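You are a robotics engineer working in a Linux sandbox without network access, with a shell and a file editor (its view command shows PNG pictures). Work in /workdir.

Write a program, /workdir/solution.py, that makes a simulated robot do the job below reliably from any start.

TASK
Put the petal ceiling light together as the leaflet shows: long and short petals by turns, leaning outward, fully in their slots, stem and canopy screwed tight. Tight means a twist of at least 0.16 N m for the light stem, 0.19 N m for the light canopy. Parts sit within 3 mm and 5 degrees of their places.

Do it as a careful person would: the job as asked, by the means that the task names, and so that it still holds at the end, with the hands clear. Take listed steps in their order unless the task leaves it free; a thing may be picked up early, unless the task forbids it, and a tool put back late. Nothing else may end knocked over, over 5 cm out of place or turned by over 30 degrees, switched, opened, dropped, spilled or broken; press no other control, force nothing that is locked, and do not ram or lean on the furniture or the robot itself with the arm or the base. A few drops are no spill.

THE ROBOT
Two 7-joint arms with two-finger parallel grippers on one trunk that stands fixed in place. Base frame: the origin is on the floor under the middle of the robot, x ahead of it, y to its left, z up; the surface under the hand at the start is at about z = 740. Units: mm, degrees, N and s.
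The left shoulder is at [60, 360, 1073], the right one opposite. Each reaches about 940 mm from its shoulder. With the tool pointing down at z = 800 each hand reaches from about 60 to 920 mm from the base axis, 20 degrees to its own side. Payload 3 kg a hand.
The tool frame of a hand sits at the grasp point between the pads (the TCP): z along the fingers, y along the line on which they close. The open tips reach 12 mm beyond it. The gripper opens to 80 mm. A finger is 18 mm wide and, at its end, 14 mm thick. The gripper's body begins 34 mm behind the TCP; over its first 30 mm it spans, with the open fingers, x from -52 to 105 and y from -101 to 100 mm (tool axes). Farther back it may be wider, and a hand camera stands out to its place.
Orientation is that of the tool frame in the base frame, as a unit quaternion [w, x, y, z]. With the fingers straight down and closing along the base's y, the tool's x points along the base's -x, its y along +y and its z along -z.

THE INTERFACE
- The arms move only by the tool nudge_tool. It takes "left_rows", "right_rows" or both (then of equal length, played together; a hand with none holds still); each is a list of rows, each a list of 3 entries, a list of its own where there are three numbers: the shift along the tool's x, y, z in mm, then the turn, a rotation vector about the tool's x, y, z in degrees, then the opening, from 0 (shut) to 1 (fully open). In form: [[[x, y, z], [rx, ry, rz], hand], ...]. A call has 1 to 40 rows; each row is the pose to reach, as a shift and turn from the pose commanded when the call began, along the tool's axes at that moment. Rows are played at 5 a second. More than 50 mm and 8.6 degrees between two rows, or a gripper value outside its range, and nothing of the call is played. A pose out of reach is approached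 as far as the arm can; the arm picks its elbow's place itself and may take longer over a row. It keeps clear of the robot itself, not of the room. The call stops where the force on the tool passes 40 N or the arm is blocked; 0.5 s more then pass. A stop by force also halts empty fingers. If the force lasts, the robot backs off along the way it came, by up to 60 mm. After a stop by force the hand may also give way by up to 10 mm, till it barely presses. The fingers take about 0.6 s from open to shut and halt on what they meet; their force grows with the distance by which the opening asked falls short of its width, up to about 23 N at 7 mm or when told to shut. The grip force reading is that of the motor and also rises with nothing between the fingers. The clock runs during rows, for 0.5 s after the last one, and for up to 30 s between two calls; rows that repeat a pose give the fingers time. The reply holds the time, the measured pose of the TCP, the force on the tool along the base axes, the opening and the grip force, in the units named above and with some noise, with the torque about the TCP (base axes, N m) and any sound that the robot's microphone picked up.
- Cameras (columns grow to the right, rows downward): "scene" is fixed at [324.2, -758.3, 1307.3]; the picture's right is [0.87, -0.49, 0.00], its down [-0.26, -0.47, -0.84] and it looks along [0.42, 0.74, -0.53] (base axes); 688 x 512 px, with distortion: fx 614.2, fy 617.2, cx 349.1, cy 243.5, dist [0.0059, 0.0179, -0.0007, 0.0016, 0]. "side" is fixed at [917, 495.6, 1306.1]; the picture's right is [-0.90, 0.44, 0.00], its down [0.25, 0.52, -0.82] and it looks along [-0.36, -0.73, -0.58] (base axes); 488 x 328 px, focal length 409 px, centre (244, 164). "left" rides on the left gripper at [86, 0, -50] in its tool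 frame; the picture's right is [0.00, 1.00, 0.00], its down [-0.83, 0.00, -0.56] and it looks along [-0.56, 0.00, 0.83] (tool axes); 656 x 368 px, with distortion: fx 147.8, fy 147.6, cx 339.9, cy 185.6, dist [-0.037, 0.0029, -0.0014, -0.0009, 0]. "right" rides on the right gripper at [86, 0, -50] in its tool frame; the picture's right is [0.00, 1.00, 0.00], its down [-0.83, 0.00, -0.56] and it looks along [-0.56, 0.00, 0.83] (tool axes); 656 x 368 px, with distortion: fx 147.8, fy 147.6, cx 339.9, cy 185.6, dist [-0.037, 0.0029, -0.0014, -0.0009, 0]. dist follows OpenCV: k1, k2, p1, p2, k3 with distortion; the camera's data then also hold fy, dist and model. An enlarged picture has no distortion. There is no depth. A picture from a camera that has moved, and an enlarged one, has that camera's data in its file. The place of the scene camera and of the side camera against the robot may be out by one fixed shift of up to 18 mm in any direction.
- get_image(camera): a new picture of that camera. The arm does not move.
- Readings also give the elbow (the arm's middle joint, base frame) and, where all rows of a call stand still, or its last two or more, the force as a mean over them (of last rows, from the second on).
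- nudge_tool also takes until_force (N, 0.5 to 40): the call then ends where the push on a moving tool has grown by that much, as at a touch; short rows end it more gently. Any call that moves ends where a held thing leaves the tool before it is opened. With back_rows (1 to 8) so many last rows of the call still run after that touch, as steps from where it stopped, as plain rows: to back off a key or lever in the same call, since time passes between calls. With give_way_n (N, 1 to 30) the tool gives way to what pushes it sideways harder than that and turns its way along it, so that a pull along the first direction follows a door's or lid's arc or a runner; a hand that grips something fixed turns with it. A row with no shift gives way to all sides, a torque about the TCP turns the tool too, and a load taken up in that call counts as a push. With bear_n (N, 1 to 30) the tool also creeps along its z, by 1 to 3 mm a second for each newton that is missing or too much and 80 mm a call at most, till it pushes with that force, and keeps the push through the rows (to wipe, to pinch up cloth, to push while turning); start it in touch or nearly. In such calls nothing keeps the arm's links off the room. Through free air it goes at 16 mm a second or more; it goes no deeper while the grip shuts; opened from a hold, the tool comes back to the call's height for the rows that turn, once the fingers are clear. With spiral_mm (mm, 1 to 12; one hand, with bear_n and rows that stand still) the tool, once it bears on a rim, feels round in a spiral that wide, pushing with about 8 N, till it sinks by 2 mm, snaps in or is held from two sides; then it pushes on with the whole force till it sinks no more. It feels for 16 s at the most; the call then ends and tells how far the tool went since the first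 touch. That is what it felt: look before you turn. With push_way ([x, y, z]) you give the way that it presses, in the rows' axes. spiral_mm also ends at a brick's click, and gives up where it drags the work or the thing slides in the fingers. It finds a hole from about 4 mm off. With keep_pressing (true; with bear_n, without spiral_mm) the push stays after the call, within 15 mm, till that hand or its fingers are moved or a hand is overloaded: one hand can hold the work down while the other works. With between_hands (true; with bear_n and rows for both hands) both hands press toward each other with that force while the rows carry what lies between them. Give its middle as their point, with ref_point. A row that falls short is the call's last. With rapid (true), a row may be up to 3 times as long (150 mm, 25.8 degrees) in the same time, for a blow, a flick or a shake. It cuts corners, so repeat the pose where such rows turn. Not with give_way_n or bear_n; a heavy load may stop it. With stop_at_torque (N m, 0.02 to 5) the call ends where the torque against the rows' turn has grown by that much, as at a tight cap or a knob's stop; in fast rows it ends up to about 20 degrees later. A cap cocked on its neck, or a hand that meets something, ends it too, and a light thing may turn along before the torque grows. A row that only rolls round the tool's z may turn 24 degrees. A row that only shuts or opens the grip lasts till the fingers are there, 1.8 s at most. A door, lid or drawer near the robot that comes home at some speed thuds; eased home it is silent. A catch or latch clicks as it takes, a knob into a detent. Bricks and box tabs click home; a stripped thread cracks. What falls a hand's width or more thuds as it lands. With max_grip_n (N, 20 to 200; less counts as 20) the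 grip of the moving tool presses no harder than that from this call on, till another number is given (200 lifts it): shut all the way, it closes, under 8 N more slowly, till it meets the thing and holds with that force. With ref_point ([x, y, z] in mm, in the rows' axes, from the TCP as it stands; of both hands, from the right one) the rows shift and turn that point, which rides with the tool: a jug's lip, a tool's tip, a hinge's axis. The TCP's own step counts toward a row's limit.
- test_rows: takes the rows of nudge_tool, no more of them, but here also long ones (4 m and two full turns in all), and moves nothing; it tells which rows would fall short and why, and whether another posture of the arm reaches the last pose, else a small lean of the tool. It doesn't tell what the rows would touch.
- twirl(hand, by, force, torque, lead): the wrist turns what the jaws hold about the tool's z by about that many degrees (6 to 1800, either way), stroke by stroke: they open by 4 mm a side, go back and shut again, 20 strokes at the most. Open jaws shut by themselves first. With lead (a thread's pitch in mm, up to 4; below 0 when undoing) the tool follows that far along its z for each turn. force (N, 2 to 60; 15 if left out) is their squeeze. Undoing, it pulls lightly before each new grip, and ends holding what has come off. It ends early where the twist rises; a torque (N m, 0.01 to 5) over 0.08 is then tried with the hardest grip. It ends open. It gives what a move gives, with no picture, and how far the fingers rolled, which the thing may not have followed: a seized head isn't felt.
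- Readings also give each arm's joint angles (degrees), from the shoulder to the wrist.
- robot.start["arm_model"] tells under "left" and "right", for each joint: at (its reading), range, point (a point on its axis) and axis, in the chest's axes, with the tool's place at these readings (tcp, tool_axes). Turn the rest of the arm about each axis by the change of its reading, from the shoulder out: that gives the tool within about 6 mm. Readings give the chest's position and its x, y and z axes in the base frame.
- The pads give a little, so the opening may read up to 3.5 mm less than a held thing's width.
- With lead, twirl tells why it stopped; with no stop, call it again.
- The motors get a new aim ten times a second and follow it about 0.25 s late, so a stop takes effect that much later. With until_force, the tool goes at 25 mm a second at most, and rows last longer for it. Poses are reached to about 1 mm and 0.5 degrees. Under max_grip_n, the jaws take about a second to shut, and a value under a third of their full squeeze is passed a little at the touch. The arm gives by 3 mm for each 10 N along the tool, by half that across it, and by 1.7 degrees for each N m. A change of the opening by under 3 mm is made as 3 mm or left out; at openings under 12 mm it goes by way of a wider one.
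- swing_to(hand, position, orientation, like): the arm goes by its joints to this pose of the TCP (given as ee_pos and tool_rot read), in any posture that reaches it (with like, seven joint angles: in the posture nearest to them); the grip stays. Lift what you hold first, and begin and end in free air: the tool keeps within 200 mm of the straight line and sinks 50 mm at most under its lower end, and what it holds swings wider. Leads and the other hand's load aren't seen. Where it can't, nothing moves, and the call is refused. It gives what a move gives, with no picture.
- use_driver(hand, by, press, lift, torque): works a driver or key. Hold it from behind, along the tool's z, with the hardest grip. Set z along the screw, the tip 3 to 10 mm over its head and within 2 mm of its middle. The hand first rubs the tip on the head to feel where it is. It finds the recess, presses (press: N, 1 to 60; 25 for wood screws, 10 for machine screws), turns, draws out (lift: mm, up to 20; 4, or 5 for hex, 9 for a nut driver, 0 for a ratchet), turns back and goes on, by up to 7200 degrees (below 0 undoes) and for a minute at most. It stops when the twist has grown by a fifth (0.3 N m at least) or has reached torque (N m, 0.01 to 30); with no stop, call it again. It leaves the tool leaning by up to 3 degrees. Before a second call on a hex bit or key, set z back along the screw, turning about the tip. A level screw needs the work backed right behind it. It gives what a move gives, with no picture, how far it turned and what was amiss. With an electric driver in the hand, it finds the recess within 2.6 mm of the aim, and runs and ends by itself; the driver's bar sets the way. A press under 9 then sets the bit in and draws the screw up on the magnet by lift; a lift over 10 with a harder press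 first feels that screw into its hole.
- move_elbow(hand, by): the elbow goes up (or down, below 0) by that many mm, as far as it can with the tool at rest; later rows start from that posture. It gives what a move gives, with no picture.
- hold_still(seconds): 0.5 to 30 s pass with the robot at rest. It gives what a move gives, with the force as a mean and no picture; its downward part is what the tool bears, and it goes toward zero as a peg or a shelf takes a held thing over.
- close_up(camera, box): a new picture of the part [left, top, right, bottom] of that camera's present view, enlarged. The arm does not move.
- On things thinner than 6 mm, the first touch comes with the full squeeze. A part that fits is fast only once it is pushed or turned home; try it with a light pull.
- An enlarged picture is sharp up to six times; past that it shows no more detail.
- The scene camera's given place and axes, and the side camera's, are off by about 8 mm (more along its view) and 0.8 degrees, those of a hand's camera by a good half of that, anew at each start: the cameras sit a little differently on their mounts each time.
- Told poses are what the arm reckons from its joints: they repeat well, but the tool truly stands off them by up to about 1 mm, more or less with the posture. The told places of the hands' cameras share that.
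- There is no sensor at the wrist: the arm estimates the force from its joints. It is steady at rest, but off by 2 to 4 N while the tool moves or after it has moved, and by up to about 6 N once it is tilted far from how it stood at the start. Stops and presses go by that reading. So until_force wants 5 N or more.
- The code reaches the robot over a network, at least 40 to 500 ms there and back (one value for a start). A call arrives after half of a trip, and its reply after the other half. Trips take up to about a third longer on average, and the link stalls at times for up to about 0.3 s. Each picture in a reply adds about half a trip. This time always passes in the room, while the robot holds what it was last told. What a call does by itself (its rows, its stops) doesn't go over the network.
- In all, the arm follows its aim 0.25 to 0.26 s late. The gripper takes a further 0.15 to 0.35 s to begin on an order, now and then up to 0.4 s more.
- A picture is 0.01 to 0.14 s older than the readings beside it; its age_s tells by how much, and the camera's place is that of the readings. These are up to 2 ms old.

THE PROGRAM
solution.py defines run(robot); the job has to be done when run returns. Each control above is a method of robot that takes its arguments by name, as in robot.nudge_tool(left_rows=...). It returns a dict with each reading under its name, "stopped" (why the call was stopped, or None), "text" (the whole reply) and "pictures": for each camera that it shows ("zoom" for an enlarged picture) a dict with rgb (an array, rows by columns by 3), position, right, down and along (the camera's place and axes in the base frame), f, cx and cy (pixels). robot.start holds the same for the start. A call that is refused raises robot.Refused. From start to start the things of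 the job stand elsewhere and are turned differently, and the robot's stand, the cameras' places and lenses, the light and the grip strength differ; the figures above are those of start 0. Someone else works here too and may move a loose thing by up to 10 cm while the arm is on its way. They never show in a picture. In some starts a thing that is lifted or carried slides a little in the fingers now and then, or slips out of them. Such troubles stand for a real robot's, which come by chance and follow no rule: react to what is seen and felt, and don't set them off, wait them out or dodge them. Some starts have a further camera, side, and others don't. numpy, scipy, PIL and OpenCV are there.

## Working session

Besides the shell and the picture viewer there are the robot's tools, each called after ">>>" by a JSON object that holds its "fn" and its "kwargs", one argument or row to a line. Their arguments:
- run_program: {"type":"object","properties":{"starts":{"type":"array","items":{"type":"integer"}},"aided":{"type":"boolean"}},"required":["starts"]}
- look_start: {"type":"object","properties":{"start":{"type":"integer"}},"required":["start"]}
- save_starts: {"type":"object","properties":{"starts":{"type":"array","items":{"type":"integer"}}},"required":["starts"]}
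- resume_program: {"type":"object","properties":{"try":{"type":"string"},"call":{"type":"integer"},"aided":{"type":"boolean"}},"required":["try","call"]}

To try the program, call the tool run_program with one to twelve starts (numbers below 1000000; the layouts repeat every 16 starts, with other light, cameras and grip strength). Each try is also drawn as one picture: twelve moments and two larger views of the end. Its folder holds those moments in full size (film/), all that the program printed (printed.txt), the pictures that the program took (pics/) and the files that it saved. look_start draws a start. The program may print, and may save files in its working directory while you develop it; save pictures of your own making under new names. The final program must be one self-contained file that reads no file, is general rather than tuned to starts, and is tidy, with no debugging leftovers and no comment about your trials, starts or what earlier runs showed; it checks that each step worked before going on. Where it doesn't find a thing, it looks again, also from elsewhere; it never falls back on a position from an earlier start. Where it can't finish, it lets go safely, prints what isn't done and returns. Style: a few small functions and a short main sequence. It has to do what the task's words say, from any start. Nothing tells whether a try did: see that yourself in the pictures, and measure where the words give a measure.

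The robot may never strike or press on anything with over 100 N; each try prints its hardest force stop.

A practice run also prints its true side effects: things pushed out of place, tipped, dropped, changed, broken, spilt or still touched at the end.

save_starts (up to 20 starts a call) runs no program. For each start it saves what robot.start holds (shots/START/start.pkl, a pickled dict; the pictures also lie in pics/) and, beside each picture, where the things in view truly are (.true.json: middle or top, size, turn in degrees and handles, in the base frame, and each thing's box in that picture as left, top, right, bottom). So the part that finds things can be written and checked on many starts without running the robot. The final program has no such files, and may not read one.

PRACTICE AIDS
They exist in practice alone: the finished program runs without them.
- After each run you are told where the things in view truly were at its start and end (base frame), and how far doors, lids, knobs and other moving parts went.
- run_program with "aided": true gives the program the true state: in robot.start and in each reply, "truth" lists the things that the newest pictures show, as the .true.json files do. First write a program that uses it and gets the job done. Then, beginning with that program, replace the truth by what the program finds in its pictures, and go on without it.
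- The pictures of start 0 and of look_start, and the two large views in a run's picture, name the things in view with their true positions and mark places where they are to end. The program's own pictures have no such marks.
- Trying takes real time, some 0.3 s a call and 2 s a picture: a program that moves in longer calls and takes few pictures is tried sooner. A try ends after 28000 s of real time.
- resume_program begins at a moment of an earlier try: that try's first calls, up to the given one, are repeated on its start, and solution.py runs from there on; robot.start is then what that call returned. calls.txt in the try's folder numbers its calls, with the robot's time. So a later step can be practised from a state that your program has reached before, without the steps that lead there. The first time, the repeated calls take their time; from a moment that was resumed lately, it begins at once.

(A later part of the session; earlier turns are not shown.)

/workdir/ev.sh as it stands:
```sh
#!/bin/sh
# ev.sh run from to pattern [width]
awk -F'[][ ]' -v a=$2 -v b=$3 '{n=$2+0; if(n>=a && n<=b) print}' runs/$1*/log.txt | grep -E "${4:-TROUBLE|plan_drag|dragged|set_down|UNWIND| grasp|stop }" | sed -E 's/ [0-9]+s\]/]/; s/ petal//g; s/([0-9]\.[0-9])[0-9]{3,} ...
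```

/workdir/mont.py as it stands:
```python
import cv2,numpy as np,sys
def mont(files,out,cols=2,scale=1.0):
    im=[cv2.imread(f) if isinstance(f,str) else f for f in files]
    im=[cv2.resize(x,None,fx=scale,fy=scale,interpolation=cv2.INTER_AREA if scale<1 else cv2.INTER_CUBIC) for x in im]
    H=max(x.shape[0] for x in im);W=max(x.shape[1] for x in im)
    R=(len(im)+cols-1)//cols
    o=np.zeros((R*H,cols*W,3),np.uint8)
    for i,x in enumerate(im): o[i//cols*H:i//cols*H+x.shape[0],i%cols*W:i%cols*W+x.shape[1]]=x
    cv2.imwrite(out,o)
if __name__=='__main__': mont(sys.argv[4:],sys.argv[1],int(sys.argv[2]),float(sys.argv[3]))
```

```bash
cd /workdir && cat src/46_dragging.py && wc -l src/*.py
```

```text
# ---------------------------------------------------------------- dragging a petal out of a tight spot

Drag = collections.namedtuple("Drag", "spot tool opening way poses")
SPANS = np.arange(6, 109, 6)


def finger_spots(thing):
    """Spots from which a fingertip takes a lying petal along: spot, direction, risk of slipping, edge's normal.

    Beside an edge it hooks the petal. On its back it holds best where the petal rises ahead of it,
    as it does once one of its sides is pressed to the table.
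    """
    skin = moved(thing.pose, thing.shape.skin)

    def tops(places):
        return np.where(length(skin[:, :2] - places[..., None, :2]) < 9, skin[:, 2], TABLE).max(-1)

    for along in (1, 2, 2.5, 3, 3.5, 4, 5, 5.5, 6, 6.4, 6.8):
        middle, width = on_spine(thing.shape, along)
        spot = moved(thing.pose, middle)
        spot[2] = min(tops(spot), spot[2] + 3)
        for way, rise in zip(WAYS, tops(spot + 6 * WAYS) - tops(spot)):
            if rise > -0.5:
                yield spot, way, 0.2 + 1.5 * ramp(rise, 1.2, 0), np.zeros(3)
        for outwards in unit(np.outer((1, -1), thing.pose[:3, 1] * (1, 1, 0))) if 3.5 <= along <= 6 else []:
            for way in WAYS[WAYS @ outwards < -0.45]:
                yield np.r_[spot[:2], TABLE + 6] + 0.3 * width * outwards, way, 0.3, np.zeros(3)
    flat = skin * (1, 1, 0) + (TABLE + 2) * UP
    tree, around = cKDTree(flat), (flat[::5, None] + 9 * WAYS).reshape(-1, 3)
    for spot in spread_out(around[tree.query(around)[0] > 8.7], 24):
        inwards = unit(flat[tree.query(spot)[1]] - spot)
        for way in WAYS[WAYS @ inwards > 0.6]:
            yield spot, way, 0, inwards


def trailing(obstacles, thing, spots, ways, pressed):
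    """How a lying thing moves, span by span, as spots on it are led along ways, and how far it pushes others.

    It swings as takes the least work; where it is pressed down, only to give way to something.
    """
    points, rows = moved(thing.pose, spread_out(thing.shape.skin, 60)), np.arange(len(spots))
    depths_of, angles = obstacles.depths_about(points.mean(0), points[:, 2].max() + 10), np.linspace(-9, 9, 9)
    swings = shifts(spots)[:, None] @ [turn(z=angle) for angle in angles] @ shifts(-spots)[:, None]
    moves, pushes, allowed = [shifts(0 * spots)], [], np.tile(depths_of(points), (len(spots), 1))
    for _ in SPANS:
        options = (shifts(SPANS[0] * ways) @ moves[-1])[:, None] @ swings
        places = moved(options, points)
        depths = depths_of(places)
        push = (depths - allowed[:, None]).max(-1)
        work = length(places - moved(moves[-1], points)[:, None]).mean(-1)
        work += 3 * push + np.outer(pressed, abs(angles))
        moves.append(options[rows, work.argmin(1)])
        pushes.append(push[rows, work.argmin(1)])
        allowed = np.minimum(allowed, depths[rows, work.argmin(1)])
    return np.stack(moves, 1), np.maximum.accumulate(pushes).T


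@functools.cache
def fingertips():
    """Many tool poses with the lowest corner of a finger at the origin, and their openings."""
    leans = np.random.default_rng(0).uniform((0, -60, -24), (360, 60, 24), (24000, 3))
    turns = np.array([downward(yaw, pitch) @ turn(x=roll) for yaw, pitch, roll in leans])
    openings = np.resize([0.0, 0.0, 80.0], len(turns))
    corners = [(9 * np.sign(x), (14 + opening / 2) * np.sign(y), -12)
               for (x, y), opening in zip(turns[:, 2, :2], openings)]
    return turns @ shifts(corners), openings


def finger_poses(arm, obstacles, spot):
    """The ways in which an arm can put a fingertip on a spot: tool poses, openings and costs, easiest first."""
    tools, openings = fingertips()
    tools, points = shift(*spot) @ tools, obstacles.near(spot, 300)
    left = obstacles.roughly_free(tools, openings + 4)[:1500]
    strain, joints = arm.strain(tools[left])
    strain[obstacles.room_at(arm_balls(arm.kinematics, joints), ARM_RADIUS + 5) < ARM_RADIUS + 1.2] = np.inf
    costs = strain + 4 * (1 + tools[left, 2, 2]) + openings[left] / 80
    order = np.argsort(costs)[:np.isfinite(costs).sum()]
    order = [k for k in order if len(order) > 200 or hand_room(tools[left[k]], openings[left[k]], points, 2) > 1.2]
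    return tools[left[order]], openings[left[order]], costs[order]


def finger_path(arm, obstacles, poses, way, skin, hooking):
    """The easiest of a fingertip's poses that has room to take a petal along a way; None if there is none.

    Gives its pose, opening and cost, and the whole way: to hook the petal, it has to get to its skin first.
    """
    tools, openings, costs = poses
    left, down = np.arange(len(tools)), shifts(np.outer((2, 1.5, 1, 0.5, 0), HOVER * UP))
    for place in (way, way / 2, HOVER * UP, 2 * HOVER * UP):
        left = left[obstacles.roughly_free(shift(*place) @ tools[left], openings[left] + 4)]
    points = obstacles.near(tools[0, :3, 3] + way / 2, 300) if len(left) else None
    clear = (k for k in left if all(hand_room(tool, openings[k], skin) > spare
                                    for tool, spare in zip(down @ tools[k], [4, 2, 2] + [0, 0] * hooking)))
    for k in itertools.islice(clear, 20):
        idle = (step for step in range(0, 21, 2)
                if not hooking or hand_room(shift(*step * unit(way)) @ tools[k], openings[k], skin, 1) < -1)
        for whole in (way + step * unit(way) for step in itertools.islice(idle, 1)):
            along = shifts([*np.outer((1, 0.5, 0.17, 0.33, 0.67, 0.83), whole), whole + HOVER * UP])
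            path = np.concatenate([along, down[::-1]]) @ tools[k]
            if all(hand_room(tool, openings[k], points, 2) > 1.2 for tool in path):
                rooms = arm.room(obstacles, path, gap=openings[k])
                if rooms.min() > 1.2 and rooms[-1] > 4:
                    return tools[k], openings[k], costs[k], whole
    return None


def shut_off(obstacles, points):
    """How hard a lying thing is to get at, for many sets of its points: far off, or close to other things."""
    above = points.mean(-2) + 60 * UP
    return (8 * ramp(obstacles.tree.query(above)[0], 115, 40) + length(above[..., :2] - (450, 0)) / 10 +
            2 * ramp(obstacles.tree.query(points, distance_upper_bound=25)[0], 25, 0).mean(-1))


def plan_drag(cell, arm, thing, limit):
    """A drag after which a lying petal is easier to take, or at least lies more in the open; None if in vain."""
    graspers, skin = [Grasper(cell, each, thing) for each in cell.arms], moved(thing.pose, thing.shape.skin)
    obstacles, best, ends = graspers[0].obstacles, (limit, None), []
    spots, ways, slips, normals = map(np.array, zip(*finger_spots(thing)))
    moves, pushes = trailing(obstacles, thing, spots, ways, slips > 0)
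    hooked = np.einsum("nsij,nj,ni->ns", moves[:, 1:, :3, :3], normals, ways) > 0.45
    points = moved(moves @ thing.pose, thing.shape.probe[::8])
    prospects = shut_off(obstacles, points[:, 1:]) - shut_off(obstacles, points[0, 0]) + HOPELESS
    on_table = points[:, 1:, :, 0].min(-1) > min(TABLE_EDGE + 40, skin[:, 0].min())
    possible = np.logical_and.accumulate((hooked | (slips[:, None] > 0)) & (pushes < 6) & on_table, 1)
    costs = np.where(possible, SPANS / 50 + np.outer(slips, SPANS) / 15 + pushes / 2, np.inf)
    costs += thing.misgivings(spots)[:, None]
    poses_at = functools.cache(lambda spot: finger_poses(arm, obstacles, spot))
    for n, k in zip(*np.unravel_index(np.argsort((costs + 0.5 * prospects).ravel()), costs.shape)):
        end = points[n, k + 1]
        if len(ends) < 80 and costs[n, k] + 4.5 < best[0] and all(length(end - other).max() > 10 for other in ends):
            path = finger_path(arm, obstacles, poses_at(tuple(spots[n])), SPANS[k] * ways[n], skin, not slips[n])
            if path:
                ends.append(end)
                tool, opening, cost, way = path
                after = min(prospects[n, k], HOPELESS, best[0] - costs[n, k] - cost + 1)
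                for grasper in graspers:
                    after = grasper.best(moves[n, k + 1] @ thing.pose, after)[0]
                after = after if after < HOPELESS - 0.3 else prospects[n, k] + 10
                if costs[n, k] + cost + after < best[0]:
                    poses = moves[n, k + 1::-1] @ thing.pose
                    best = costs[n, k] + cost + after, Drag(spots[n], tool, opening, way, poses)
    return best[1]


def drag(cell, arm, thing, views, plan):
    """Slide a petal with a fingertip, pressing if that is on the petal's back, and see where it came to."""
    arm.set_opening(plan.opening)
    arm.travel(shift(z=2 * HOVER) @ plan.tool)
    confirm(cell, arm, thing, views)
    arm.move(shift(z=25) @ plan.tool, within=0.5)
    on_its_back = max(arm.touch(plan.tool, force=5, step=2), plan.spot[2] - TABLE) > 3
    start = arm.tool
    options = {"bear_n": 5, "push_way": (-start[2, :3]).tolist()} if on_its_back else {"until_force": 9}
    stopped = on_its_back and arm.play(np.zeros((5, 6)), **options)
    for part in parts_of(np.r_[plan.way, 0, 0, 0], 20)[:, :3]:
        rest = (start[:3, 3] + part - arm.tool[:3, 3]) * (1, 1, not on_its_back)
        stopped = stopped or arm.play(parts_of(np.r_[rest @ start[:3, :3], 0, 0, 0], 2), **options)
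    arm.move(shift(z=HOVER) @ arm.tool, step=5)
    before, thing.pose = thing.pose, plan.poses[0]
    views = views_of(cell, arm, thing, margin=20 + length(plan.way) / 2)
    swings = [shift(*plan.spot) @ turn(z=angle) @ shift(*-plan.spot) for angle in (0, 18, -18)]
    guesses = [where @ inverse(before) @ swing @ before for swing in swings for where in plan.poses[::-2][::-1]]
    thing.pose, _ = cell.refit(thing, views, inverse(thing.pose) @ guesses)
    locate(cell, thing, views)
    if shifted(thing.shape, before, thing.pose) < 0.4 * shifted(thing.shape, before, plan.poses[0]):
        thing.tried.append(plan.spot)


   106 src/00_head.py
   164 src/05_shapes.py
   277 src/10_vision.py
   216 src/15_search.py
    46 src/20_kinematics.py
    90 src/25_room.py
   310 src/30_arm.py
   227 src/35_looking.py
   202 src/40_grasps.py
   193 src/45_handling.py
   168 src/46_dragging.py
    96 src/48_mounting.py
   209 src/50_main.py
  2304 total
```

```bash
cd /workdir && cat dev/t28.py dev/t39.py; ls runs/ | tail -20; ls runs/037_start170/st | head; ls shots/10/pics 2>/dev/null; grep -n "trim_clutter" -A22 src/35_looking.py src/50_main.py | head -90
```

```text
from d import *
run,n=sys.argv[1],int(sys.argv[2]); xy=(int(sys.argv[3]),int(sys.argv[4]))
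cell,_=trouble(run,n); thing=near(cell,*xy); arm=cell.arms[1]
graspers, skin = [Grasper(cell, each, thing) for each in cell.arms], moved(thing.pose, thing.shape.skin)
obstacles=graspers[0].obstacles
spots, ways, slips, normals = map(np.array, zip(*finger_spots(thing)))
moves, pushes = trailing(obstacles, thing, spots, ways, slips > 0)
hooked = np.einsum("nsij,nj,ni->ns", moves[:, 1:, :3, :3], normals, ways) > 0.45
possible = np.logical_and.accumulate((hooked | (slips[:, None] > 0)) & (pushes < 6), 1)
poses_at = functools.cache(lambda spot: finger_poses(arm, obstacles, spot))
for s in np.unique(spots,axis=0):
    N=(spots==s).all(1).nonzero()[0]; P=poses_at(tuple(s))
    if not len(P[0]): continue
    print(s.round(),len(P[0]),'ways',len(N),'possible',possible[N,0].sum())
    for n in N:
        r=[]
        for k in (0,2,4,6,9,13):
            if not possible[n,k]: r.append(f'x{pushes[n,k]:.0f}'); break
            p=finger_path(arm, obstacles, P, SPANS[k]*ways[n], skin, not slips[n])
            if not p: r.append('nopath'); break
            r.append(f'{SPANS[k]}:c{p[2]:.1f}/p{pushes[n,k]:.0f}/a{graspers[1].best(moves[n,k+1]@thing.pose,HOPELESS)[0]:.0f}')
        if len(r)>1: print('    ',ways[n][:2],round(slips[n],1),*r)
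pts=obstacles.near(thing.pose[:3,3],260); pts=pts[pts[:,2]<800]
im=np.full((700,700,3),255,np.uint8); f=lambda p:(int(350-(p[1]-260)*2),int(350-(p[0]-880)*2))
for p in pts[np.argsort(pts[:,2])]: cv2.circle(im,f(p),2,(int(255-(p[2]-740)*4),100,int((p[2]-740)*4)),-1)
for p in skin: cv2.circle(im,f(p),1,(0,160,0),-1)
cv2.imwrite('../v/m.png',im)
from d import *
cell,_=trouble('036_start170',472); thing=near(cell,936,260); arm=cell.arms[1]; P0=thing.pose; m=shift(*thing.shape.middle); rng=np.random.default_rng(0)
for k in range(3):
    thing.pose=P0@m@untwist(rng.normal(0,1,6)*(.7,.7,.7,2,2,2)*(k>0))@inverse(m)
    t=time.time(); p=plan_drag(cell,arm,thing,np.inf); print(p and (p.spot,p.way,p.opening,p.tool[:3,2],p.tool[:3,0]),round(time.time()-t),flush=True)
033_start22
033_start23
034_start145
034_start147
034_start149
034_start150
034_start151
034_start156
034_start157
034_start158
035_start145
036_start160
036_start162
036_start164
036_start168
036_start169
036_start170
036_start171
036_start175
037_start170
474.pkl
506.pkl
535.pkl
538.pkl
567.pkl
593.pkl
618.pkl
643.pkl
668.pkl
672.pkl
000_left.json
000_left.png
000_left.true.json
000_right.json
000_right.png
000_right.true.json
000_scene.json
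000_scene.png
000_scene.true.json
000_side.json
000_side.png
000_side.true.json
src/35_looking.py:85:    trim_clutter(cell)
src/35_looking.py-86-
src/35_looking.py-87-
src/35_looking.py-88-def search_among(solids, shape, views, count, height, stances=None):
src/35_looking.py-89-    """Search the views for a shape, leaving out the known things that look like it."""
src/35_looking.py-90-    alike = [solid for solid in solids if look_the_same(solid[0], shape)]
src/35_looking.py-91-    found = search(shape, [view.among(solids).without(alike) for view in views], count, height, stances)
src/35_looking.py-92-    return [settled(shape, where) for where in found]
src/35_looking.py-93-
src/35_looking.py-94-
src/35_looking.py-95-def identify(cell, views):
src/35_looking.py-96-    """Forget what is no longer where it was, and search for what is missing."""
src/35_looking.py-97-    cell.things = [thing for thing in cell.things if still_there(cell, thing, views)]
src/35_looking.py-98-    if not cell.of(HUB):
src/35_looking.py-99-        cell.things = [thing for thing in cell.things if thing.seat is None]
src/35_looking.py-100-    for shape, count, height, stances in SOUGHT:
src/35_looking.py-101-        for seat in free_seats(cell, shape)[:2 * count] if shape in PARTS and cell.of(HUB) else []:
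src/35_looking.py-102-            thing = Thing(shape, cell.hub.pose @ seat)
src/35_looking.py-103-            known = any(apart(shape, thing.pose, other.pose) < 8 for other in cell.of(shape))
src/35_looking.py-104-            if len(cell.of(shape)) < count and not known and still_there(cell, thing, views):
src/35_looking.py-105-                cell.things += [thing] * at_seat(cell, thing)
src/35_looking.py-106-        for ways in [stances] + [None] * (shape in ROUND):
src/35_looking.py-107-            if len(cell.of(shape)) < count:
--
src/35_looking.py:113:def trim_clutter(cell):
src/35_looking.py-114-    """The survey sees far things from one side, so that they seem too tall; look back at them from beyond."""
src/35_looking.py-115-    for lane, height in zip(range(-480, 481, 80), itertools.cycle((1040, 980))):
src/35_looking.py-116-        arm, (x, y, z) = cell.arms[lane > 0], cell.clutter.T
src/35_looking.py-117-        if ((x > 700) & (abs(y - lane) < 100) & (z > TABLE + 50)).any():
src/35_looking.py-118-            arm.other.park()
src/35_looking.py-119-            tools = np.array([shift(out, lane, height) @ downward(180, -20) @ shift(*-arm.mount[:3, 3])
src/35_looking.py-120-                              for out in range(920, 700, -20)])
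src/35_looking.py-121-            strain, joints = arm.strain(tools)
src/35_looking.py-122-            for tool in tools[(strain < 1.5) & (arm.room(cell.obstacles(arm), tools, joints) > 20)][:1]:
src/35_looking.py-123-                arm.travel(tool)
src/35_looking.py-124-                cell.clutter = carved(cell.clutter, arm.picture([190, 40, 490, 260]), cell.solids())
src/35_looking.py-125-
src/35_looking.py-126-
src/35_looking.py-127-def look_the_same(one, other):
src/35_looking.py-128-    colours = {one.colour, other.colour}
src/35_looking.py-129-    return len(colours) == 1 or colours in ({"canopy", "brass"}, {"canopy", "white"})
src/35_looking.py-130-
src/35_looking.py-131-
src/35_looking.py-132-def views_of(cell, arm, thing, count=2, margin=15):
src/35_looking.py-133-    """Pictures of a thing from well different sides."""
src/35_looking.py-134-    middle, sights, views = moved(thing.pose, thing.shape.middle), [], []
src/35_looking.py-135-    back = shift(z=-90 - 0.8 * thing.shape.radius)
```

```bash
cd /workdir && ./ev.sh 029_start122 0 2000 'TROUBLE|chose|plan_drag|dragged' 200 | grep -n -i -E "drag|TROUBLE" | head -40; cat src/25_room.py
```

```text
6:[303] plan_drag left short[653 140 750] inf [0.76, -0.46, -0.46] [-97. -56.] open 0.0 at [710.6 171.8 742. ] [0.1 -0.1 -1. ] swing 0.0
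7:[321] dragged [-35.3 0.7 -1.3] [-1. -0. 3.] s1.00 T[0.6 0.1 -0.4]
9:[327] plan_drag left short[618 141 748] 14.7 [0.75, -0.48, -0.45] [-105.7 -61. ] open 0.0 at [676.6 166.3 742. ] [0. -0. -1.] swing -0.0
10:[347] dragged [-14.1 3.2 0.4] [-1. -1. -3.] s1.00 T[0.4 0. -0.6]
12:[357] plan_drag right short[604 146 748] inf [0.75, -0.48, -0.46] [-93.5 -54. ] open 0.0 at [625.4 158. 752.6] [0.2 0.1 -1. ] swing -0.0
13:[377] dragged [-93.2 -58. -0.5] [24. 14. 2.] s1.00 T[0.3 -1.9 -1.8]
16:[450] plan_drag left short[936 259 753] inf [0.46, 0.86, -0.21] [6.2 -23.2] open 0.0 at [893.8 293.6 756.7] [0.4 -0. -0.9] swing 0.0
17:[466] dragged [-0.1 -2.7 -5. ] [-37. 18. 12.] s0.98 T[-0.7 0.6 0.3]
19:[472] plan_drag left short[935 257 748] inf [0.81, 0.32, -0.49] [-12. -20.8] open 80.0 at [907.9 279.7 746. ] [0.4 -0.2 -0.9] swing -0.0
20:[490] dragged [-10.6 -20.2 -0.9] [-19. 8. 8.] s0.87 T[0.3 -0.6 -0.7]
22:[494] plan_drag left short[925 236 747] 13.9 [0.86, 0.0, -0.5] [-11.6 -3.1] open 0.0 at [904. 255.1 746. ] [0.5 0. -0.9] swing 0.0
23:[513] dragged [-9. -22.5 0.4] [27. -9. 1.] s0.88 T[-0.1 0.1 0.8]
25:[517] TROUBLE Trouble the short cannot be looked at
27:[523] plan_drag left short[916 214 748] inf [0.75, 0.49, -0.45] [-10.4 -6. ] open 0.0 at [877.6 235.1 746. ] [0.4 0.1 -0.9] swing -0.0
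28:[539] dragged [-10.1 -5.7 -0. ] [-55. 17. -2.] s0.95 T[-0.1 -0.2 0.2]
30:[545] plan_drag left short[906 209 748] inf [0.75, -0.48, -0.46] [0. 18.] open 0.0 at [862.6 213.6 746. ] [0.3 0.1 -0.9] swing -0.0
31:[564] dragged [-1.1 14.6 -1.4] [28. -8. -1.] s0.97 T[0.9 -0.1 -0.5]
33:[570] plan_drag left short[905 223 747] 8.2 [0.86, 0.0, -0.5] None
# ---------------------------------------------------------------- room for the hands

@functools.lru_cache(50)
def hand_boxes(gap):
    """Low and high corners of the hand's parts; the wider ones get a margin."""
    boxes = np.array(FINGER + PALM, float) + np.outer([0, 0, 0, 0, 3, 4, 4, 4, 4], (-1, 1))[:, None]
    boxes[:len(FINGER), 1] += gap / 2
    return boxes[..., 0], boxes[..., 1]


def hand_room(tool, gap, points, most=25):
    """How far a hand is from the nearest of the points, up to a limit."""
    low, high = hand_boxes(gap)
    x, y, z = tool[:3, :3].T @ points.T - (tool[:3, 3] @ tool[:3, :3])[:, None]
    y = abs(y)
    near = (z < 12 + most) & (y < 106 + most) & (abs(x - 27) < 83 + most)
    near &= (z < most - 31) | ((abs(x) < 11 + most) & (y < gap / 2 + 26 + most))
    local = np.array([x[near], y[near], z[near]])
    return np.maximum(low[..., None] - local, local - high[..., None]).max(1).min(initial=most)


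def hand_height(tools, gap):
    """How far the lowest point of a hand is above the table, for one pose or many."""
    up = tools[..., 2, :3].copy()
    up[..., 1] = -abs(up[..., 1])
    lowest = np.minimum(*(corners * up[..., None, :] for corners in hand_boxes(0))).sum(-1)
    lowest[..., :len(FINGER)] += (up[..., 1] * gap / 2)[..., None]
    return tools[..., 2, 3] + lowest.min(-1) - TABLE


def arm_balls(kinematics, joints):
    """Middles of balls that fill the wrist and the forearm, which bulges to one side, for many postures."""
    tools, points, axes = kinematics.forward(joints)
    elbow, wrist, last = points[:, 3:4], points[:, 4:5], moved(tools, [(0, 0, -207)])
    forearm = wrist + np.linspace(0, 1, 6)[:, None] * (elbow - wrist)
    return np.concatenate([last, forearm, forearm[:, :2] + 62 * axes[:, 5:6]], 1)


def arm_skin(kinematics, joints, tool, gap):
    """Points on a hand and its forearm."""
    ball = ARM_RADIUS * Rotation.random(60, random_state=0).as_matrix()[:, 0]
    links = arm_balls(kinematics, joints[None])[0][:, None] + ball
    return np.vstack([skin_of(hand_solids(tool, gap)), links.reshape(-1, 3)])


def skin_of(solids):
    return np.vstack([np.zeros((0, 3))] + [moved(where, shape.skin) for shape, where in solids])


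class Obstacles:
    """The table and points above it that an arm has to keep clear of."""

    def __init__(self, points):
        self.points, self.tree = points, cKDTree(points, balanced_tree=False)

    def near(self, place, radius):
        return self.points[length(self.points - place) < radius]

    def room_at(self, points, most=25):
        """How far the points are from the nearest obstacle."""
        distances = self.tree.query(points, distance_upper_bound=most)[0]
        return np.minimum(distances, points[..., 2] - TABLE).min(-1, initial=most)

    def depths_about(self, place, top):
        """A function that tells how deep points near a place lie, seen from above, in what is below a height."""
        def cells(points):
            return tuple(np.moveaxis((points - place + 280)[..., :2].astype(int), -1, 0))

        low, free = self.near(place, 275), np.ones((560, 560), bool)
        free[cells(low[low[:, 2] < top])] = False
        depth = ndimage.distance_transform_edt(ndimage.distance_transform_edt(free) < 6) - 5
        return lambda points: np.maximum(depth[cells(points)], 0)

    def roughly_free(self, tools, gaps):
        """Which of many poses leave the inside of the hand empty: a quick first check."""
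        left = (hand_height(tools, gaps) > 0.8).nonzero()[0]
        for (x, y, z, radius), side in itertools.product(FINGER_BALLS + PALM_BALLS, (1, -1)):
            across = side * (y + (z > -34) * gaps[left] / 2)
            middles = (tools[left] @ (x, 0, z, 1) + tools[left, :, 1] * across[:, None])[:, :3]
            left = left[np.isinf(self.tree.query(middles, distance_upper_bound=radius)[0])]
        return left

    def room_for(self, kinematics, joints, tools, gap):
        """How far a hand and its arm are from the nearest obstacle, for many poses."""
        places = tools[:, :3, 3]
        points = self.near(places[0], 320 + length(places - places[0]).max()) if len(tools) else None
        hand = np.minimum([hand_room(tool, gap, points) for tool in tools], hand_height(tools, gap))
        return np.minimum(hand, self.room_at(arm_balls(kinematics, joints), ARM_RADIUS + 25) - ARM_RADIUS)
```

```bash
cd /workdir/dev && time python3 t28.py 037_start170 474 936 260 2>&1 | tail -60
```

```text
Traceback (most recent call last):
  File "/workdir/dev/t28.py", line 3, in <module>
    cell,_=trouble(run,n); thing=near(cell,*xy); arm=cell.arms[1]
           ~~~~~~~^^^^^^^
  File "/workdir/dev/d.py", line 48, in trouble
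    d=glob.glob(f'/workdir/runs/{run}*/st')[0]; f=Fake(0); f.start=pickle.load(open(d+'/start.pkl','rb')); c=Cell(f); S=pickle.load(open(f'{d}/T{n}.pkl','rb'))
                                                                                                                                    ~~~~^^^^^^^^^^^^^^^^^^^^^^
FileNotFoundError: [Errno 2] No such file or directory: '/workdir/runs/037_start170/st/T474.pkl'
real	0m2.517s
user	0m2.433s
sys	0m0.148s
```

View /workdir/shots/10/pics/000_scene.png

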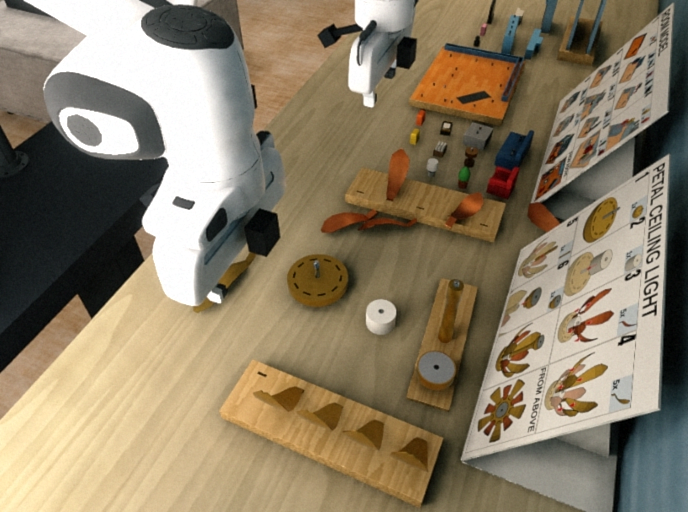

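```bash
cd /workdir/dev && sed -n 25,70p d.py; ls ../runs/037_start170/st ../runs/036_start170/st | tr '\n' ' '
```

```text
    c=Cell(Fake(lay)); K,c.clutter=pickle.load(open(f'/workdir/data/k{lay+16}.pkl','rb')); c.things=[Thing(NAMES[n],P) for n,P in K]
    for a in c.arms: setpose(a,shift(310,570*a.side,1090)@downward())
    return c
def gdesc(g,P):
    T=P@g.tool; return f"{'F' if g.final else ''}w{g.width:.0f}/{g.opening:.0f}@{g.tool[2,3]:.0f} tilt{np.degrees(np.arccos(-T[2,2])):.0f} c{g.cost:.1f}"
def fixleaf(nm,P): return shift(z=740-P[2,3])@P if nm=='leaflet' else P
def state(run,n):
    d=glob.glob(f'/workdir/runs/{run}*/st')[0]; f=Fake(0); f.start=pickle.load(open(d+'/start.pkl','rb')); c=Cell(f); S=pickle.load(open(f'{d}/{n}.pkl','rb'))
    for nm,P,seat in S['things']: t=Thing(NAMES[nm],fixleaf(nm,P)); t.seat=seat; c.things.append(t)
    c.clutter=S['clutter'].astype(float)
    for a in c.arms: setpose(a,shift(310,570*a.side,1090)@downward())
    return c
def near(c,*p): return min(c.things,key=lambda t:length(moved(t.pose,t.shape.middle)[:len(p)]-p))
import json
def pic(run,n):
    d=glob.glob(f'/workdir/runs/{run}*')[0]; calls=[int(l.split()[0]) for l in open(d+'/calls.txt') if 'close_up' in l]
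    F=sorted(glob.glob(d+'/pics/*_zoom.json'),key=lambda f:int(f.split('/')[-1].split('_')[0])); f=F[calls.index(n)]
    p=json.load(open(f)); p['rgb']=cv2.imread(f[:-4]+'png')[...,::-1].copy(); return p
def last_state(run,n):
    return state(run,max(k for k in (int(f.split('/')[-1][:-4]) for f in glob.glob(f'/workdir/runs/{run}*/st/[0-9]*.pkl')) if k<=n))
def at_pic(run,n,hand):
    c=last_state(run,n); a=c.arms[HANDS.index(hand)]; setpose(a,told_pose(pic(run,n))@inverse(a.mount)); return c,a
def trouble(run,n):
    d=glob.glob(f'/workdir/runs/{run}*/st')[0]; f=Fake(0); f.start=pickle.load(open(d+'/start.pkl','rb')); c=Cell(f); S=pickle.load(open(f'{d}/T{n}.pkl','rb'))
    for nm,P,seat in S['things']: t=Thing(NAMES[nm],fixleaf(nm,P)); t.seat=seat; c.things.append(t)
    c.clutter=S['clutter'].astype(float); c.readings.update(S['readings'])
    for a,(h,a.grip,a.opening,a.shunned,a.camera.offset,a.camera.table_colour) in zip(c.arms,S['arms']): a.held=None if h is None else c.things[h]
    return c,S['goal']
def fitcase(run,n):
    S=pickle.load(open(glob.glob(f'/workdir/runs/{run}*/st/F{n}.pkl')[0],'rb')); N=dict(NAMES,post=POST,**{FOOT.name:FOOT}); V=[]
    for rgb,T,f,c,nn,o,tc in S['views']:
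        cam=Camera('x'); cam.offset,cam.table_colour=o,tc; v=View(cam,dict(rgb=rgb,position=T[:3,3],right=T[:3,0],down=T[:3,1],along=T[:3,2],f=f,cx=c[0]+.5,cy=c[1]+.5)); v.nearness=nn.astype(np.float32); V.append(v.among([(N[n],P) for n,P in S['solids']]))
    return N[S['shape']],S['guess'],V,S
def survey_of(run,last):
    """views of the 18 pictures up to a call"""
    d=glob.glob(f'/workdir/runs/{run}*')[0]; calls=[int(l.split()[0]) for l in open(d+'/calls.txt') if 'close_up' in l and int(l.split()[0])<=last][-18:]
    c=last_state(run,last); S=pickle.load(open(sorted(glob.glob(d+'/st/[0-9]*.pkl'))[0],'rb')); V=[]
    for a,(a.camera.offset,a.camera.table_colour) in zip(c.arms,S['cams']): pass
    for k,n in enumerate(calls):
        a=c.arms[k//9]; v=View(a.camera,pic(run,n)); V.append(v.among(hand_solids(v.told@inverse(a.mount),30)[:3]))
    return c,V
../runs/036_start170/st: 130.pkl 178.pkl 250.pkl 321.pkl 357.pkl 388.pkl 464.pkl 472.pkl 476.pkl 486.pkl 489.pkl 498.pkl 501.pkl 511.pkl 514.pkl 524.pkl 527.pkl 537.pkl 540.pkl 550.pkl 94.pkl F421.pkl F433.pkl F434.pkl F94.pkl T472.pkl T476.pkl T486.pkl T489.pkl T498.pkl T501.pkl T511.pkl T514.pkl T524.pkl T527.pkl T537.pkl T540.pkl T550.pkl T553.pkl start.pkl  ../runs/037_start170/st: 474.pkl 506.pkl 535.pkl 538.pkl 567.pkl 593.pkl 618.pkl 643.pkl 668.pkl 672.pkl 699.pkl 725.pkl T538.pkl T672.pkl start.pkl 
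```

```bash
cd /workdir/dev && sed -i "s/^cell,_=trouble(run,n); thing/cell=state(run,n); thing/" t28.py && time python3 t28.py 037_start170 474 936 260 2>&1 | tail -60
```

```text
     [0.71 0.71] 0.3 6:c2.7/p5/a17 x13
     [0.5  0.87] 0.3 6:c1.9/p5/a17 x15
     [0.26 0.97] 0.3 6:c1.9/p5/a17 x15
     [0. 1.] 0.3 6:c2.1/p5/a17 x15
     [ 0.97 -0.26] 0.3 6:c2.7/p0/a17 nopath
[900. 283. 760.] 32 ways 13 possible 11
     [1. 0.] 0.2 6:c1.6/p2/a17 x7
     [0.97 0.26] 0.2 6:c3.4/p3/a17 x12
     [0.26 0.97] 1.0 6:c3.4/p5/a17 x16
     [-0.5   0.87] 1.7 6:c1.8/p5/a17 x8
     [ 0.5  -0.87] 1.6 6:c1.6/p0/a17 18:c1.6/p0/a17 30:c1.6/p0/a17 42:c1.6/p0/a17 nopath
     [ 0.71 -0.71] 0.2 6:c1.6/p1/a17 18:c1.6/p1/a17 30:c1.6/p1/a17 nopath
     [ 0.87 -0.5 ] 0.2 6:c1.6/p1/a17 18:c1.6/p1/a17 nopath
     [ 0.97 -0.26] 0.2 6:c1.6/p2/a17 18:c1.6/p4/a17 nopath
[903. 260. 746.] 9 ways 9 possible 7
     [1. 0.] 0.3 6:c2.4/p0/a17 nopath
     [0.97 0.26] 0.3 6:c2.4/p3/a17 nopath
     [0.87 0.5 ] 0.3 6:c2.4/p4/a17 x9
     [0.71 0.71] 0.3 6:c2.4/p5/a17 x13
     [0.5  0.87] 0.3 6:c2.4/p5/a17 x15
     [0.26 0.97] 0.3 6:c2.4/p5/a17 x17
     [ 0.97 -0.26] 0.3 6:c2.4/p0/a17 nopath
[905. 251. 742.] 5 ways 7 possible 5
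     [0.5  0.87] 0.0 6:c2.8/p5/a17 x15
[905. 276. 761.] 237 ways 12 possible 9
     [1. 0.] 0.2 6:c1.8/p2/a17 x7
     [0.97 0.26] 0.2 6:c1.8/p3/a17 x11
     [0.87 0.5 ] 0.2 6:c1.8/p4/a17 x13
     [0.71 0.71] 0.2 6:c1.8/p5/a17 x13
     [0.5  0.87] 0.2 6:c1.8/p5/a17 x16
     [-0.5   0.87] 1.7 6:c1.8/p5/a17 x8
     [ 0.71 -0.71] 0.2 6:c1.8/p1/a17 18:c1.8/p1/a17 30:c1.9/p1/a17 nopath
     [ 0.87 -0.5 ] 0.2 6:c1.8/p2/a17 18:c1.8/p2/a17 nopath
     [ 0.97 -0.26] 0.2 6:c1.8/p1/a17 18:c1.8/p3/a17 nopath
[907. 249. 742.] 7 ways 7 possible 5
[911. 269. 762.] 54 ways 13 possible 10
     [1. 0.] 0.2 6:c2.0/p0/a17 18:c2.0/p4/a17 nopath
     [0.97 0.26] 0.2 6:c2.0/p3/a17 x6
     [0.87 0.5 ] 0.2 6:c2.0/p4/a17 x13
     [0.71 0.71] 0.2 6:c2.0/p5/a17 x13
     [0.5  0.87] 0.2 6:c2.0/p5/a17 x16
     [-0.5   0.87] 0.2 6:c2.0/p5/a17 x9
     [-0.71  0.71] 1.7 6:c2.0/p4/a17 18:c2.0/p5/a17 30:c3.0/p5/a17 x6
     [ 0.71 -0.71] 1.4 6:c2.0/p1/a17 18:c2.0/p1/a17 30:c2.0/p1/a17 nopath
     [ 0.87 -0.5 ] 0.2 6:c2.0/p0/a17 18:c2.0/p0/a17 nopath
     [ 0.97 -0.26] 0.2 6:c2.0/p1/a17 18:c2.0/p1/a17 nopath
[928. 256. 761.] 18 ways 12 possible 12
     [1. 0.] 1.7 6:c3.3/p0/a17 nopath
     [0.97 0.26] 1.1 6:c3.3/p0/a17 nopath
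     [0.87 0.5 ] 0.6 6:c3.3/p0/a17 nopath
     [0.71 0.71] 0.6 6:c3.3/p3/a17 nopath
     [0.5  0.87] 0.2 6:c3.2/p1/a17 nopath
     [0.26 0.97] 0.2 6:c3.1/p2/a17 18:c3.1/p3/a17 x10
     [0. 1.] 0.2 6:c3.1/p2/a17 18:c3.1/p2/a17 x9
     [-0.26  0.97] 0.2 6:c3.1/p2/a17 18:c3.1/p2/a17 x8
     [-0.5   0.87] 0.2 6:c3.1/p1/a17 18:c3.1/p4/a17 x6
     [-0.71  0.71] 0.2 6:c3.1/p3/a17 18:c3.1/p3/a17 nopath
     [ 0.87 -0.5 ] 1.7 6:c3.3/p0/a17 nopath
     [ 0.97 -0.26] 1.7 6:c3.3/p0/a17 nopath
[937. 252. 759.] 1 ways 10 possible 10
real	0m20.918s
user	0m20.682s
sys	0m0.425s
```

View /workdir/v/m.png

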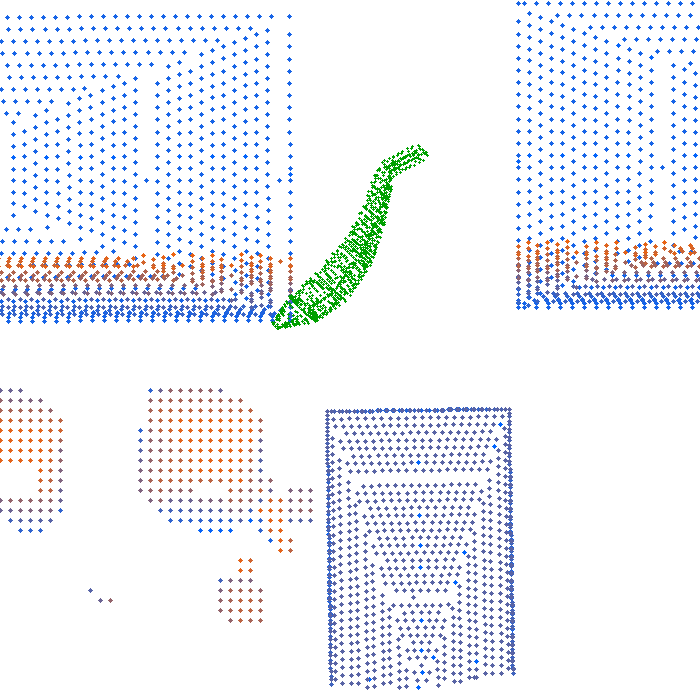

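```bash
cd /workdir && cat src/40_grasps.py && cd dev && python3 t28.py 037_start170 474 936 260 2>&1 | head -40
```

```text
# ---------------------------------------------------------------- grasps and seats

Grasp = collections.namedtuple("Grasp", "tool width opening cost final")
Grasp.__doc__ = "A tool pose in a part's frame; `final` grasps are those with which the part can be mounted."
# Where a hand looks from as it comes in to take a part from the other.
COMING_IN = [shift(0, 35, -115), shift(0, -35, -115), shift(z=-45), shift(z=-22)]


def grasps_about(shape, frame, width, cost, depths, leans=((0, 0),), extras=(12,), angles=range(0, 360, 15),
                 final=False):
    """Grasps that close along the y of a frame, coming from the given angles round it.

    A lean is a roll and a yaw by which the fingers stand askew to the faces that they meet.
    Grasps that are very askew, or barely reach past the edges, often miss; they are a last resort.
    """
    for angle, flip, depth in itertools.product(angles, (0, 180), depths):
        square = frame @ turn(y=angle) @ turn(z=flip)
        if hand_room(square @ shift(z=-depth), width + 3, shape.skin, 1) > 0:
            for (roll, yaw), extra in itertools.product(leans, extras):
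                lowest = depth + abs(roll) * width / 115
                if lowest < 10.6:
                    odd = ramp(lowest, 5, 10) + abs(roll) / 25 + abs(yaw) / 12 + abs(extra - extras[0]) / 15
                    odd += 6 * max(ramp(odd, 2, 3), ramp(lowest + width / 20, 10.8, 11.5))
                    tool = square @ turn(x=roll) @ turn(z=yaw) @ shift(z=-depth)
                    yield Grasp(tool, width, width + extra, cost + odd + final * abs(angle) / 60, final)


def on_spine(shape, along):
    """The middle and the width of a petal, so many facets from the root of its tab."""
    x, z, width = (np.interp(along, range(len(row)), row) for row in shape.spine.T)
    return np.array([x, 0, z]), width


def petal_grasps(shape):
    spine = [on_spine(shape, along)[0] for along in range(len(shape.spine))]
    widest, tab = shape.spine[:, 2].argmax(), shift(z=-11.5)
    askew = list(itertools.product((0, -10, 10, -20, 20, -29, 29), (0, -12, 12, -24, 24)))
    rolled = [(roll, 0) for roll in range(-30, 31, 15)]
    yield from grasps_about(shape, tab, TAB_WIDTH, 0.6 * (shape is LONG), (2, 5, 7.5, 9.5), askew, (12, 8, 5))
    for along in (0, -0.33, -0.67, -1, -1.5, -2, -2.5, 0.4):
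        place, width = on_spine(shape, widest + along)
        width = min(width + 1.5, shape.spine[widest, 2])
        yield from grasps_about(shape, shift(*place), width, 0.3 + 0.6 * abs(along), (2, 5, 8), askew[:15],
                                (12, 7, 4), range(60, 331, 15))
    yield from grasps_about(shape, tab @ turn(z=90), 3, 0.3, (2, 5), rolled, (17,))
    for a, b in zip(spine[2:-1], spine[3:]):
        yield from grasps_about(shape, tool_pose((a + b) / 2, a - b, np.cross(a - b, (0, 1, 0))), 2, 0.3, (0, 6),
                                rolled, (18,), (60, 75, 90, 105, 120, 240, 255, 270, 285, 300))
    a, b = spine[-2:]
    tip = tool_pose(b + unit(a - b) * (length(a - b) - 8), a - b, np.cross(a - b, (0, 1, 0)))
    yield from grasps_about(shape, tip, 2, 0, (3,), extras=(20,), angles=range(-45, 46, 15), final=True)


def round_grasps(shape):
    """Grasps across a round part, and by its faces for when it has rolled against something.

    From far off its axis, it cannot be stood up without the other hand.
    """
    width, tall = 2 * shape.vertices[:, 0].max(), shape.vertices[:, 2].max()
    top, *lower = {RING: (22, 15, 8), STEM: (118, 60, 12), CANOPY: (28,)}[shape]
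    for height in (top, *lower):
        frame, cost = shift(z=height) @ turn(y=180), 1 + (shape is STEM and height != top)
        yield from grasps_about(shape, frame, width, cost, (1, 6, 8), extras=(14, 8), angles=range(-45, 46, 15))
        yield from grasps_about(shape, frame, width, 6 - cost, (1, 6), extras=(14, 8), angles=range(60, 301, 15))
    if shape is not STEM:
        faces = shift(z=tall / 2) @ turn(x=90) @ shift(z=-width / 4)
        yield from grasps_about(shape, faces, tall, 9, (2,), extras=(14, 8), angles=(0,))
    yield from grasps_about(shape, shift(z=top) @ turn(y=180), width, 0, (1,), extras=(14, 8),
                            angles=(0,) if shape in SCREWED else range(-30, 31, 10), final=True)


@functools.cache
def grasps_of(shape):
    return sorted(petal_grasps(shape) if shape in PETALS else round_grasps(shape), key=lambda grasp: grasp.cost)


def free_seats(cell, shape):
    """The poses on the hub that a part may take next; short and long petals go by turns."""
    if shape not in PETALS:
        return [spin @ shift(z=SEAT_HEIGHT[shape]) for spin in spins(15)]
    seats = [slot @ shift(z=TAB_LENGTH - ENTRY[shape]) for slot in SLOTS]
    taken = {k: thing.shape for k, seat in enumerate(seats)
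             for thing in cell.mounted() if np.allclose(thing.seat, seat)}
    return [seat for k, seat in enumerate(seats)
            if k not in taken and all(((k - j) % 2 == 0) == (other is shape) for j, other in taken.items())]


def seat_costs(cell, arm, thing, holds):
    """How hard it is to bring a part to each free seat, for each tool pose in the part's frame.

    The camera should look steeply at a petal's slot, and the petal should not hang over loose parts.
    """
    seats = cell.hub.pose @ np.array(free_seats(cell, thing.shape))
    tools = (seats @ np.array(holds)[:, None]).reshape(-1, 4, 4)
    strain, joints = arm.strain(tools)
    strain = np.maximum(strain, arm.strain(shift(z=ENTRY[thing.shape] + HOVER) @ tools)[0])
    gap = 22 if thing.shape in PETALS else 2 * thing.shape.vertices[:, 0].max() + 12
    obstacles, reached = cell.obstacles(but=thing, more=[arm.other.skin_at_rest]), np.isfinite(strain)
    if reached.any():
        room = np.minimum(*(obstacles.room_for(arm.kinematics, joints[reached], shift(z=up) @ tools[reached], gap)
                            for up in (0, ENTRY[thing.shape] + HOVER)))
        strain[reached] += np.where(room > 2, ramp(room, 10, 2), np.inf)
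    sights = unit((tools @ arm.mount)[:, :3, 3].reshape(len(holds), -1, 3) - (seats @ (0, 0, -TAB_LENGTH, 1))[:, :3])
    costs = strain.reshape(len(holds), len(seats))
    if thing.shape in PETALS:
        costs += 3 * ramp(sights[..., 2], 0.82, 0.55)
        blade = thing.shape.probe[thing.shape.probe[:, 2] > 25]
        costs += np.where(obstacles.room_at(moved(seats, blade)) > 3, 0, np.inf)
        for other in cell.of(thing.shape):
            if other.seat is None and other is not thing:
                costs += 2 * ramp(length((seats @ (50, 0, 0, 1) - other.pose @ (30, 0, 35, 1))[:, :2]), 150, 60)
    return costs


def final_grasps(cell, arm, thing):
    """The grasps with which an arm could mount a part, with the cost of that added."""
    grasps = [grasp for grasp in grasps_of(thing.shape) if grasp.final]
    costs = seat_costs(cell, arm, thing, [grasp.tool for grasp in grasps]).min(1) + 3 * thing.misfits[arm]
    return [grasp._replace(cost=grasp.cost + cost) for grasp, cost in zip(grasps, costs) if np.isfinite(cost)]


def beside(shape, hold, gap, grasps, spare=4.5):
    """Those of the grasps that a hand can come in for while the other holds the part and then draws back."""
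    fingers = [(finger, where @ shift(z=-back)) for finger, where in hand_solids(hold, gap + 14) for back in (0, 40)]
    points = np.vstack([moved(where, part.probe) for part, where in fingers])
    points = points[length(points - shape.middle) < 300]
    way_in = [np.eye(4), shift(z=-100)] + COMING_IN[::-1]
    return (grasp for grasp in grasps if hold[:3, 2] @ grasp.tool[:3, 2] < 0.6 and
            all(hand_room(grasp.tool @ step, grasp.opening, points, spare + 1) > spare and
                hand_room(grasp.tool @ step, grasp.opening, shape.skin, 5) > 4.5 for step in way_in))


class Grasper:
    """Chooses how an arm can take a thing. With `askew`, the grasps that are not final are turned a little."""

    def __init__(self, cell, arm, thing, askew=None):
        self.arm, self.thing, self.obstacles = arm, thing, cell.obstacles(but=thing)
        self.onward = final_grasps(cell, arm.other, thing)
        self.grasps = [grasp if askew is None else grasp._replace(tool=grasp.tool @ askew, cost=grasp.cost + 0.5)
                       for grasp in grasps_of(thing.shape) if not grasp.final] + final_grasps(cell, arm, thing)
        if thing.shape not in PETALS:
            self.grasps = [grasp._replace(tool=spin @ grasp.tool) for spin in spins(10) for grasp in self.grasps]
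        self.tools, _, self.openings, costs, final = map(np.array, zip(*self.grasps))
        self.costs = costs + 4 * ~final
        self.blocks_other_hand = functools.cache(self.blocks_other_hand)

    def blocks_other_hand(self, k):
        grasp, shape = self.grasps[k], self.thing.shape
        if grasp.final or shape not in PETALS or not self.onward:
            return False
        return not any(beside(shape, grasp.tool, grasp.width, self.onward, 6))

    def best(self, where, limit=np.inf):
        """The cheapest grasp on the thing at a pose, with its cost; None if there is none under the limit."""
        arm, obstacles, best = self.arm, self.obstacles, (limit, None)
        sinking, places = self.tools[:, :3, 2] @ where[2, :3], moved(where, self.tools[:, :3, 3])
        costs = self.costs + 5 * (1 + sinking) + self.thing.misgivings(places)
        order = ((sinking < -0.35) & (costs < limit)).nonzero()[0]
        points = np.vstack([obstacles.near(where[:3, 3], 380), moved(where, self.thing.shape.skin)])
        for batch in np.split(order[np.argsort(costs[order])], 300 * np.arange(1, 12) ** 2):
            batch = batch[costs[batch] < best[0]]
            for back in (0, APPROACH / 2):
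                batch = batch[obstacles.roughly_free(where @ self.tools[batch] @ shift(z=-back), self.openings[batch])]
            for part in np.split(batch, range(200, len(batch), 200)):
                tools = where @ self.tools[part[costs[part] < best[0]]]
                for cost, k, tool in sorted(zip(costs[part[:len(tools)]] + self.strain(tools), part, tools)):
                    if cost < best[0]:
                        cost += self.added_cost(k, tool, points, best[0] - cost)
                        best = min(best, (cost, self.grasps[k]), key=lambda option: option[0])
        return best

    def strain(self, tools):
        if len(tools) == 0:
            return np.zeros(0)
        strain, joints = self.arm.strain(tools)
        strain[self.obstacles.room_at(arm_balls(self.arm.kinematics, joints), ARM_RADIUS + 5) < ARM_RADIUS] = np.inf
        return np.maximum(strain, self.arm.strain(tools @ shift(z=-APPROACH))[0])

    def added_cost(self, k, tool, points, limit):
        """What it costs that a grasp is a tight fit, or leaves no room for the other hand."""
        room = 25
        for back, spare in ((0, 0), (APPROACH / 4, 0), (APPROACH / 2, 0), (APPROACH, 3)):
            room = min(room, hand_room(tool @ shift(z=-back), self.openings[k], points, 8) - spare)
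            if room <= 1 or 2 * ramp(room, 5, 1) >= limit:
                return np.inf
        return 2 * ramp(room, 5, 1) + 3 * self.blocks_other_hand(k)


def best_grasp(cell, arm, thing):
    return Grasper(cell, arm, thing).best(thing.pose)


def very_best_grasp(cell, arm, thing):
    """Where the best of the listed grasps on a petal is awkward, those in between them are tried too."""
    best = best_grasp(cell, arm, thing)
    for angles in itertools.product((-3, 3), (-5, 5), (-4, 4)):
        if thing.shape in PETALS and best[0] > AWKWARD:
            option = Grasper(cell, arm, thing, turn(*angles) @ shift(z=1.2)).best(thing.pose, best[0])
            best = option if option[1] else best
    return best


[884. 287. 742.] 1 ways 8 possible 8
[891. 265. 742.] 9 ways 7 possible 7
[893. 276. 746.] 13 ways 9 possible 9
     [1. 0.] 0.3 6:c1.8/p2/a17 x7
     [0.97 0.26] 0.3 6:c1.8/p3/a17 x12
     [0.87 0.5 ] 0.3 6:c1.8/p3/a17 x14
     [0.71 0.71] 0.3 6:c1.8/p5/a17 x13
     [0.5  0.87] 0.3 6:c1.8/p5/a17 x13
     [0.26 0.97] 0.3 6:c1.9/p5/a17 x14
     [0. 1.] 0.3 6:c1.9/p4/a17 x14
     [-0.26  0.97] 0.3 6:c1.9/p5/a17 x10
     [ 0.97 -0.26] 0.3 6:c1.8/p1/a17 nopath
[893. 294. 758.] 12 ways 10 possible 10
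     [ 0.26 -0.97] 0.2 6:c2.5/p0/a17 18:c2.5/p0/a17 30:c2.5/p0/a17 42:c2.9/p0/a17 nopath
[897. 289. 759.] 1 ways 13 possible 12
[898. 268. 746.] 16 ways 9 possible 8
     [1. 0.] 0.3 6:c2.7/p1/a17 x6
     [0.97 0.26] 0.3 6:c2.7/p3/a17 x12
     [0.87 0.5 ] 0.3 6:c1.9/p4/a17 x13
     [0.71 0.71] 0.3 6:c2.7/p5/a17 x13
     [0.5  0.87] 0.3 6:c1.9/p5/a17 x15
     [0.26 0.97] 0.3 6:c1.9/p5/a17 x15
     [0. 1.] 0.3 6:c2.1/p5/a17 x15
     [ 0.97 -0.26] 0.3 6:c2.7/p0/a17 nopath
[900. 283. 760.] 32 ways 13 possible 11
     [1. 0.] 0.2 6:c1.6/p2/a17 x7
     [0.97 0.26] 0.2 6:c3.4/p3/a17 x12
     [0.26 0.97] 1.0 6:c3.4/p5/a17 x16
     [-0.5   0.87] 1.7 6:c1.8/p5/a17 x8
     [ 0.5  -0.87] 1.6 6:c1.6/p0/a17 18:c1.6/p0/a17 30:c1.6/p0/a17 42:c1.6/p0/a17 nopath
     [ 0.71 -0.71] 0.2 6:c1.6/p1/a17 18:c1.6/p1/a17 30:c1.6/p1/a17 nopath
     [ 0.87 -0.5 ] 0.2 6:c1.6/p1/a17 18:c1.6/p1/a17 nopath
     [ 0.97 -0.26] 0.2 6:c1.6/p2/a17 18:c1.6/p4/a17 nopath
[903. 260. 746.] 9 ways 9 possible 7
     [1. 0.] 0.3 6:c2.4/p0/a17 nopath
     [0.97 0.26] 0.3 6:c2.4/p3/a17 nopath
     [0.87 0.5 ] 0.3 6:c2.4/p4/a17 x9
     [0.71 0.71] 0.3 6:c2.4/p5/a17 x13
     [0.5  0.87] 0.3 6:c2.4/p5/a17 x15
     [0.26 0.97] 0.3 6:c2.4/p5/a17 x17
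```

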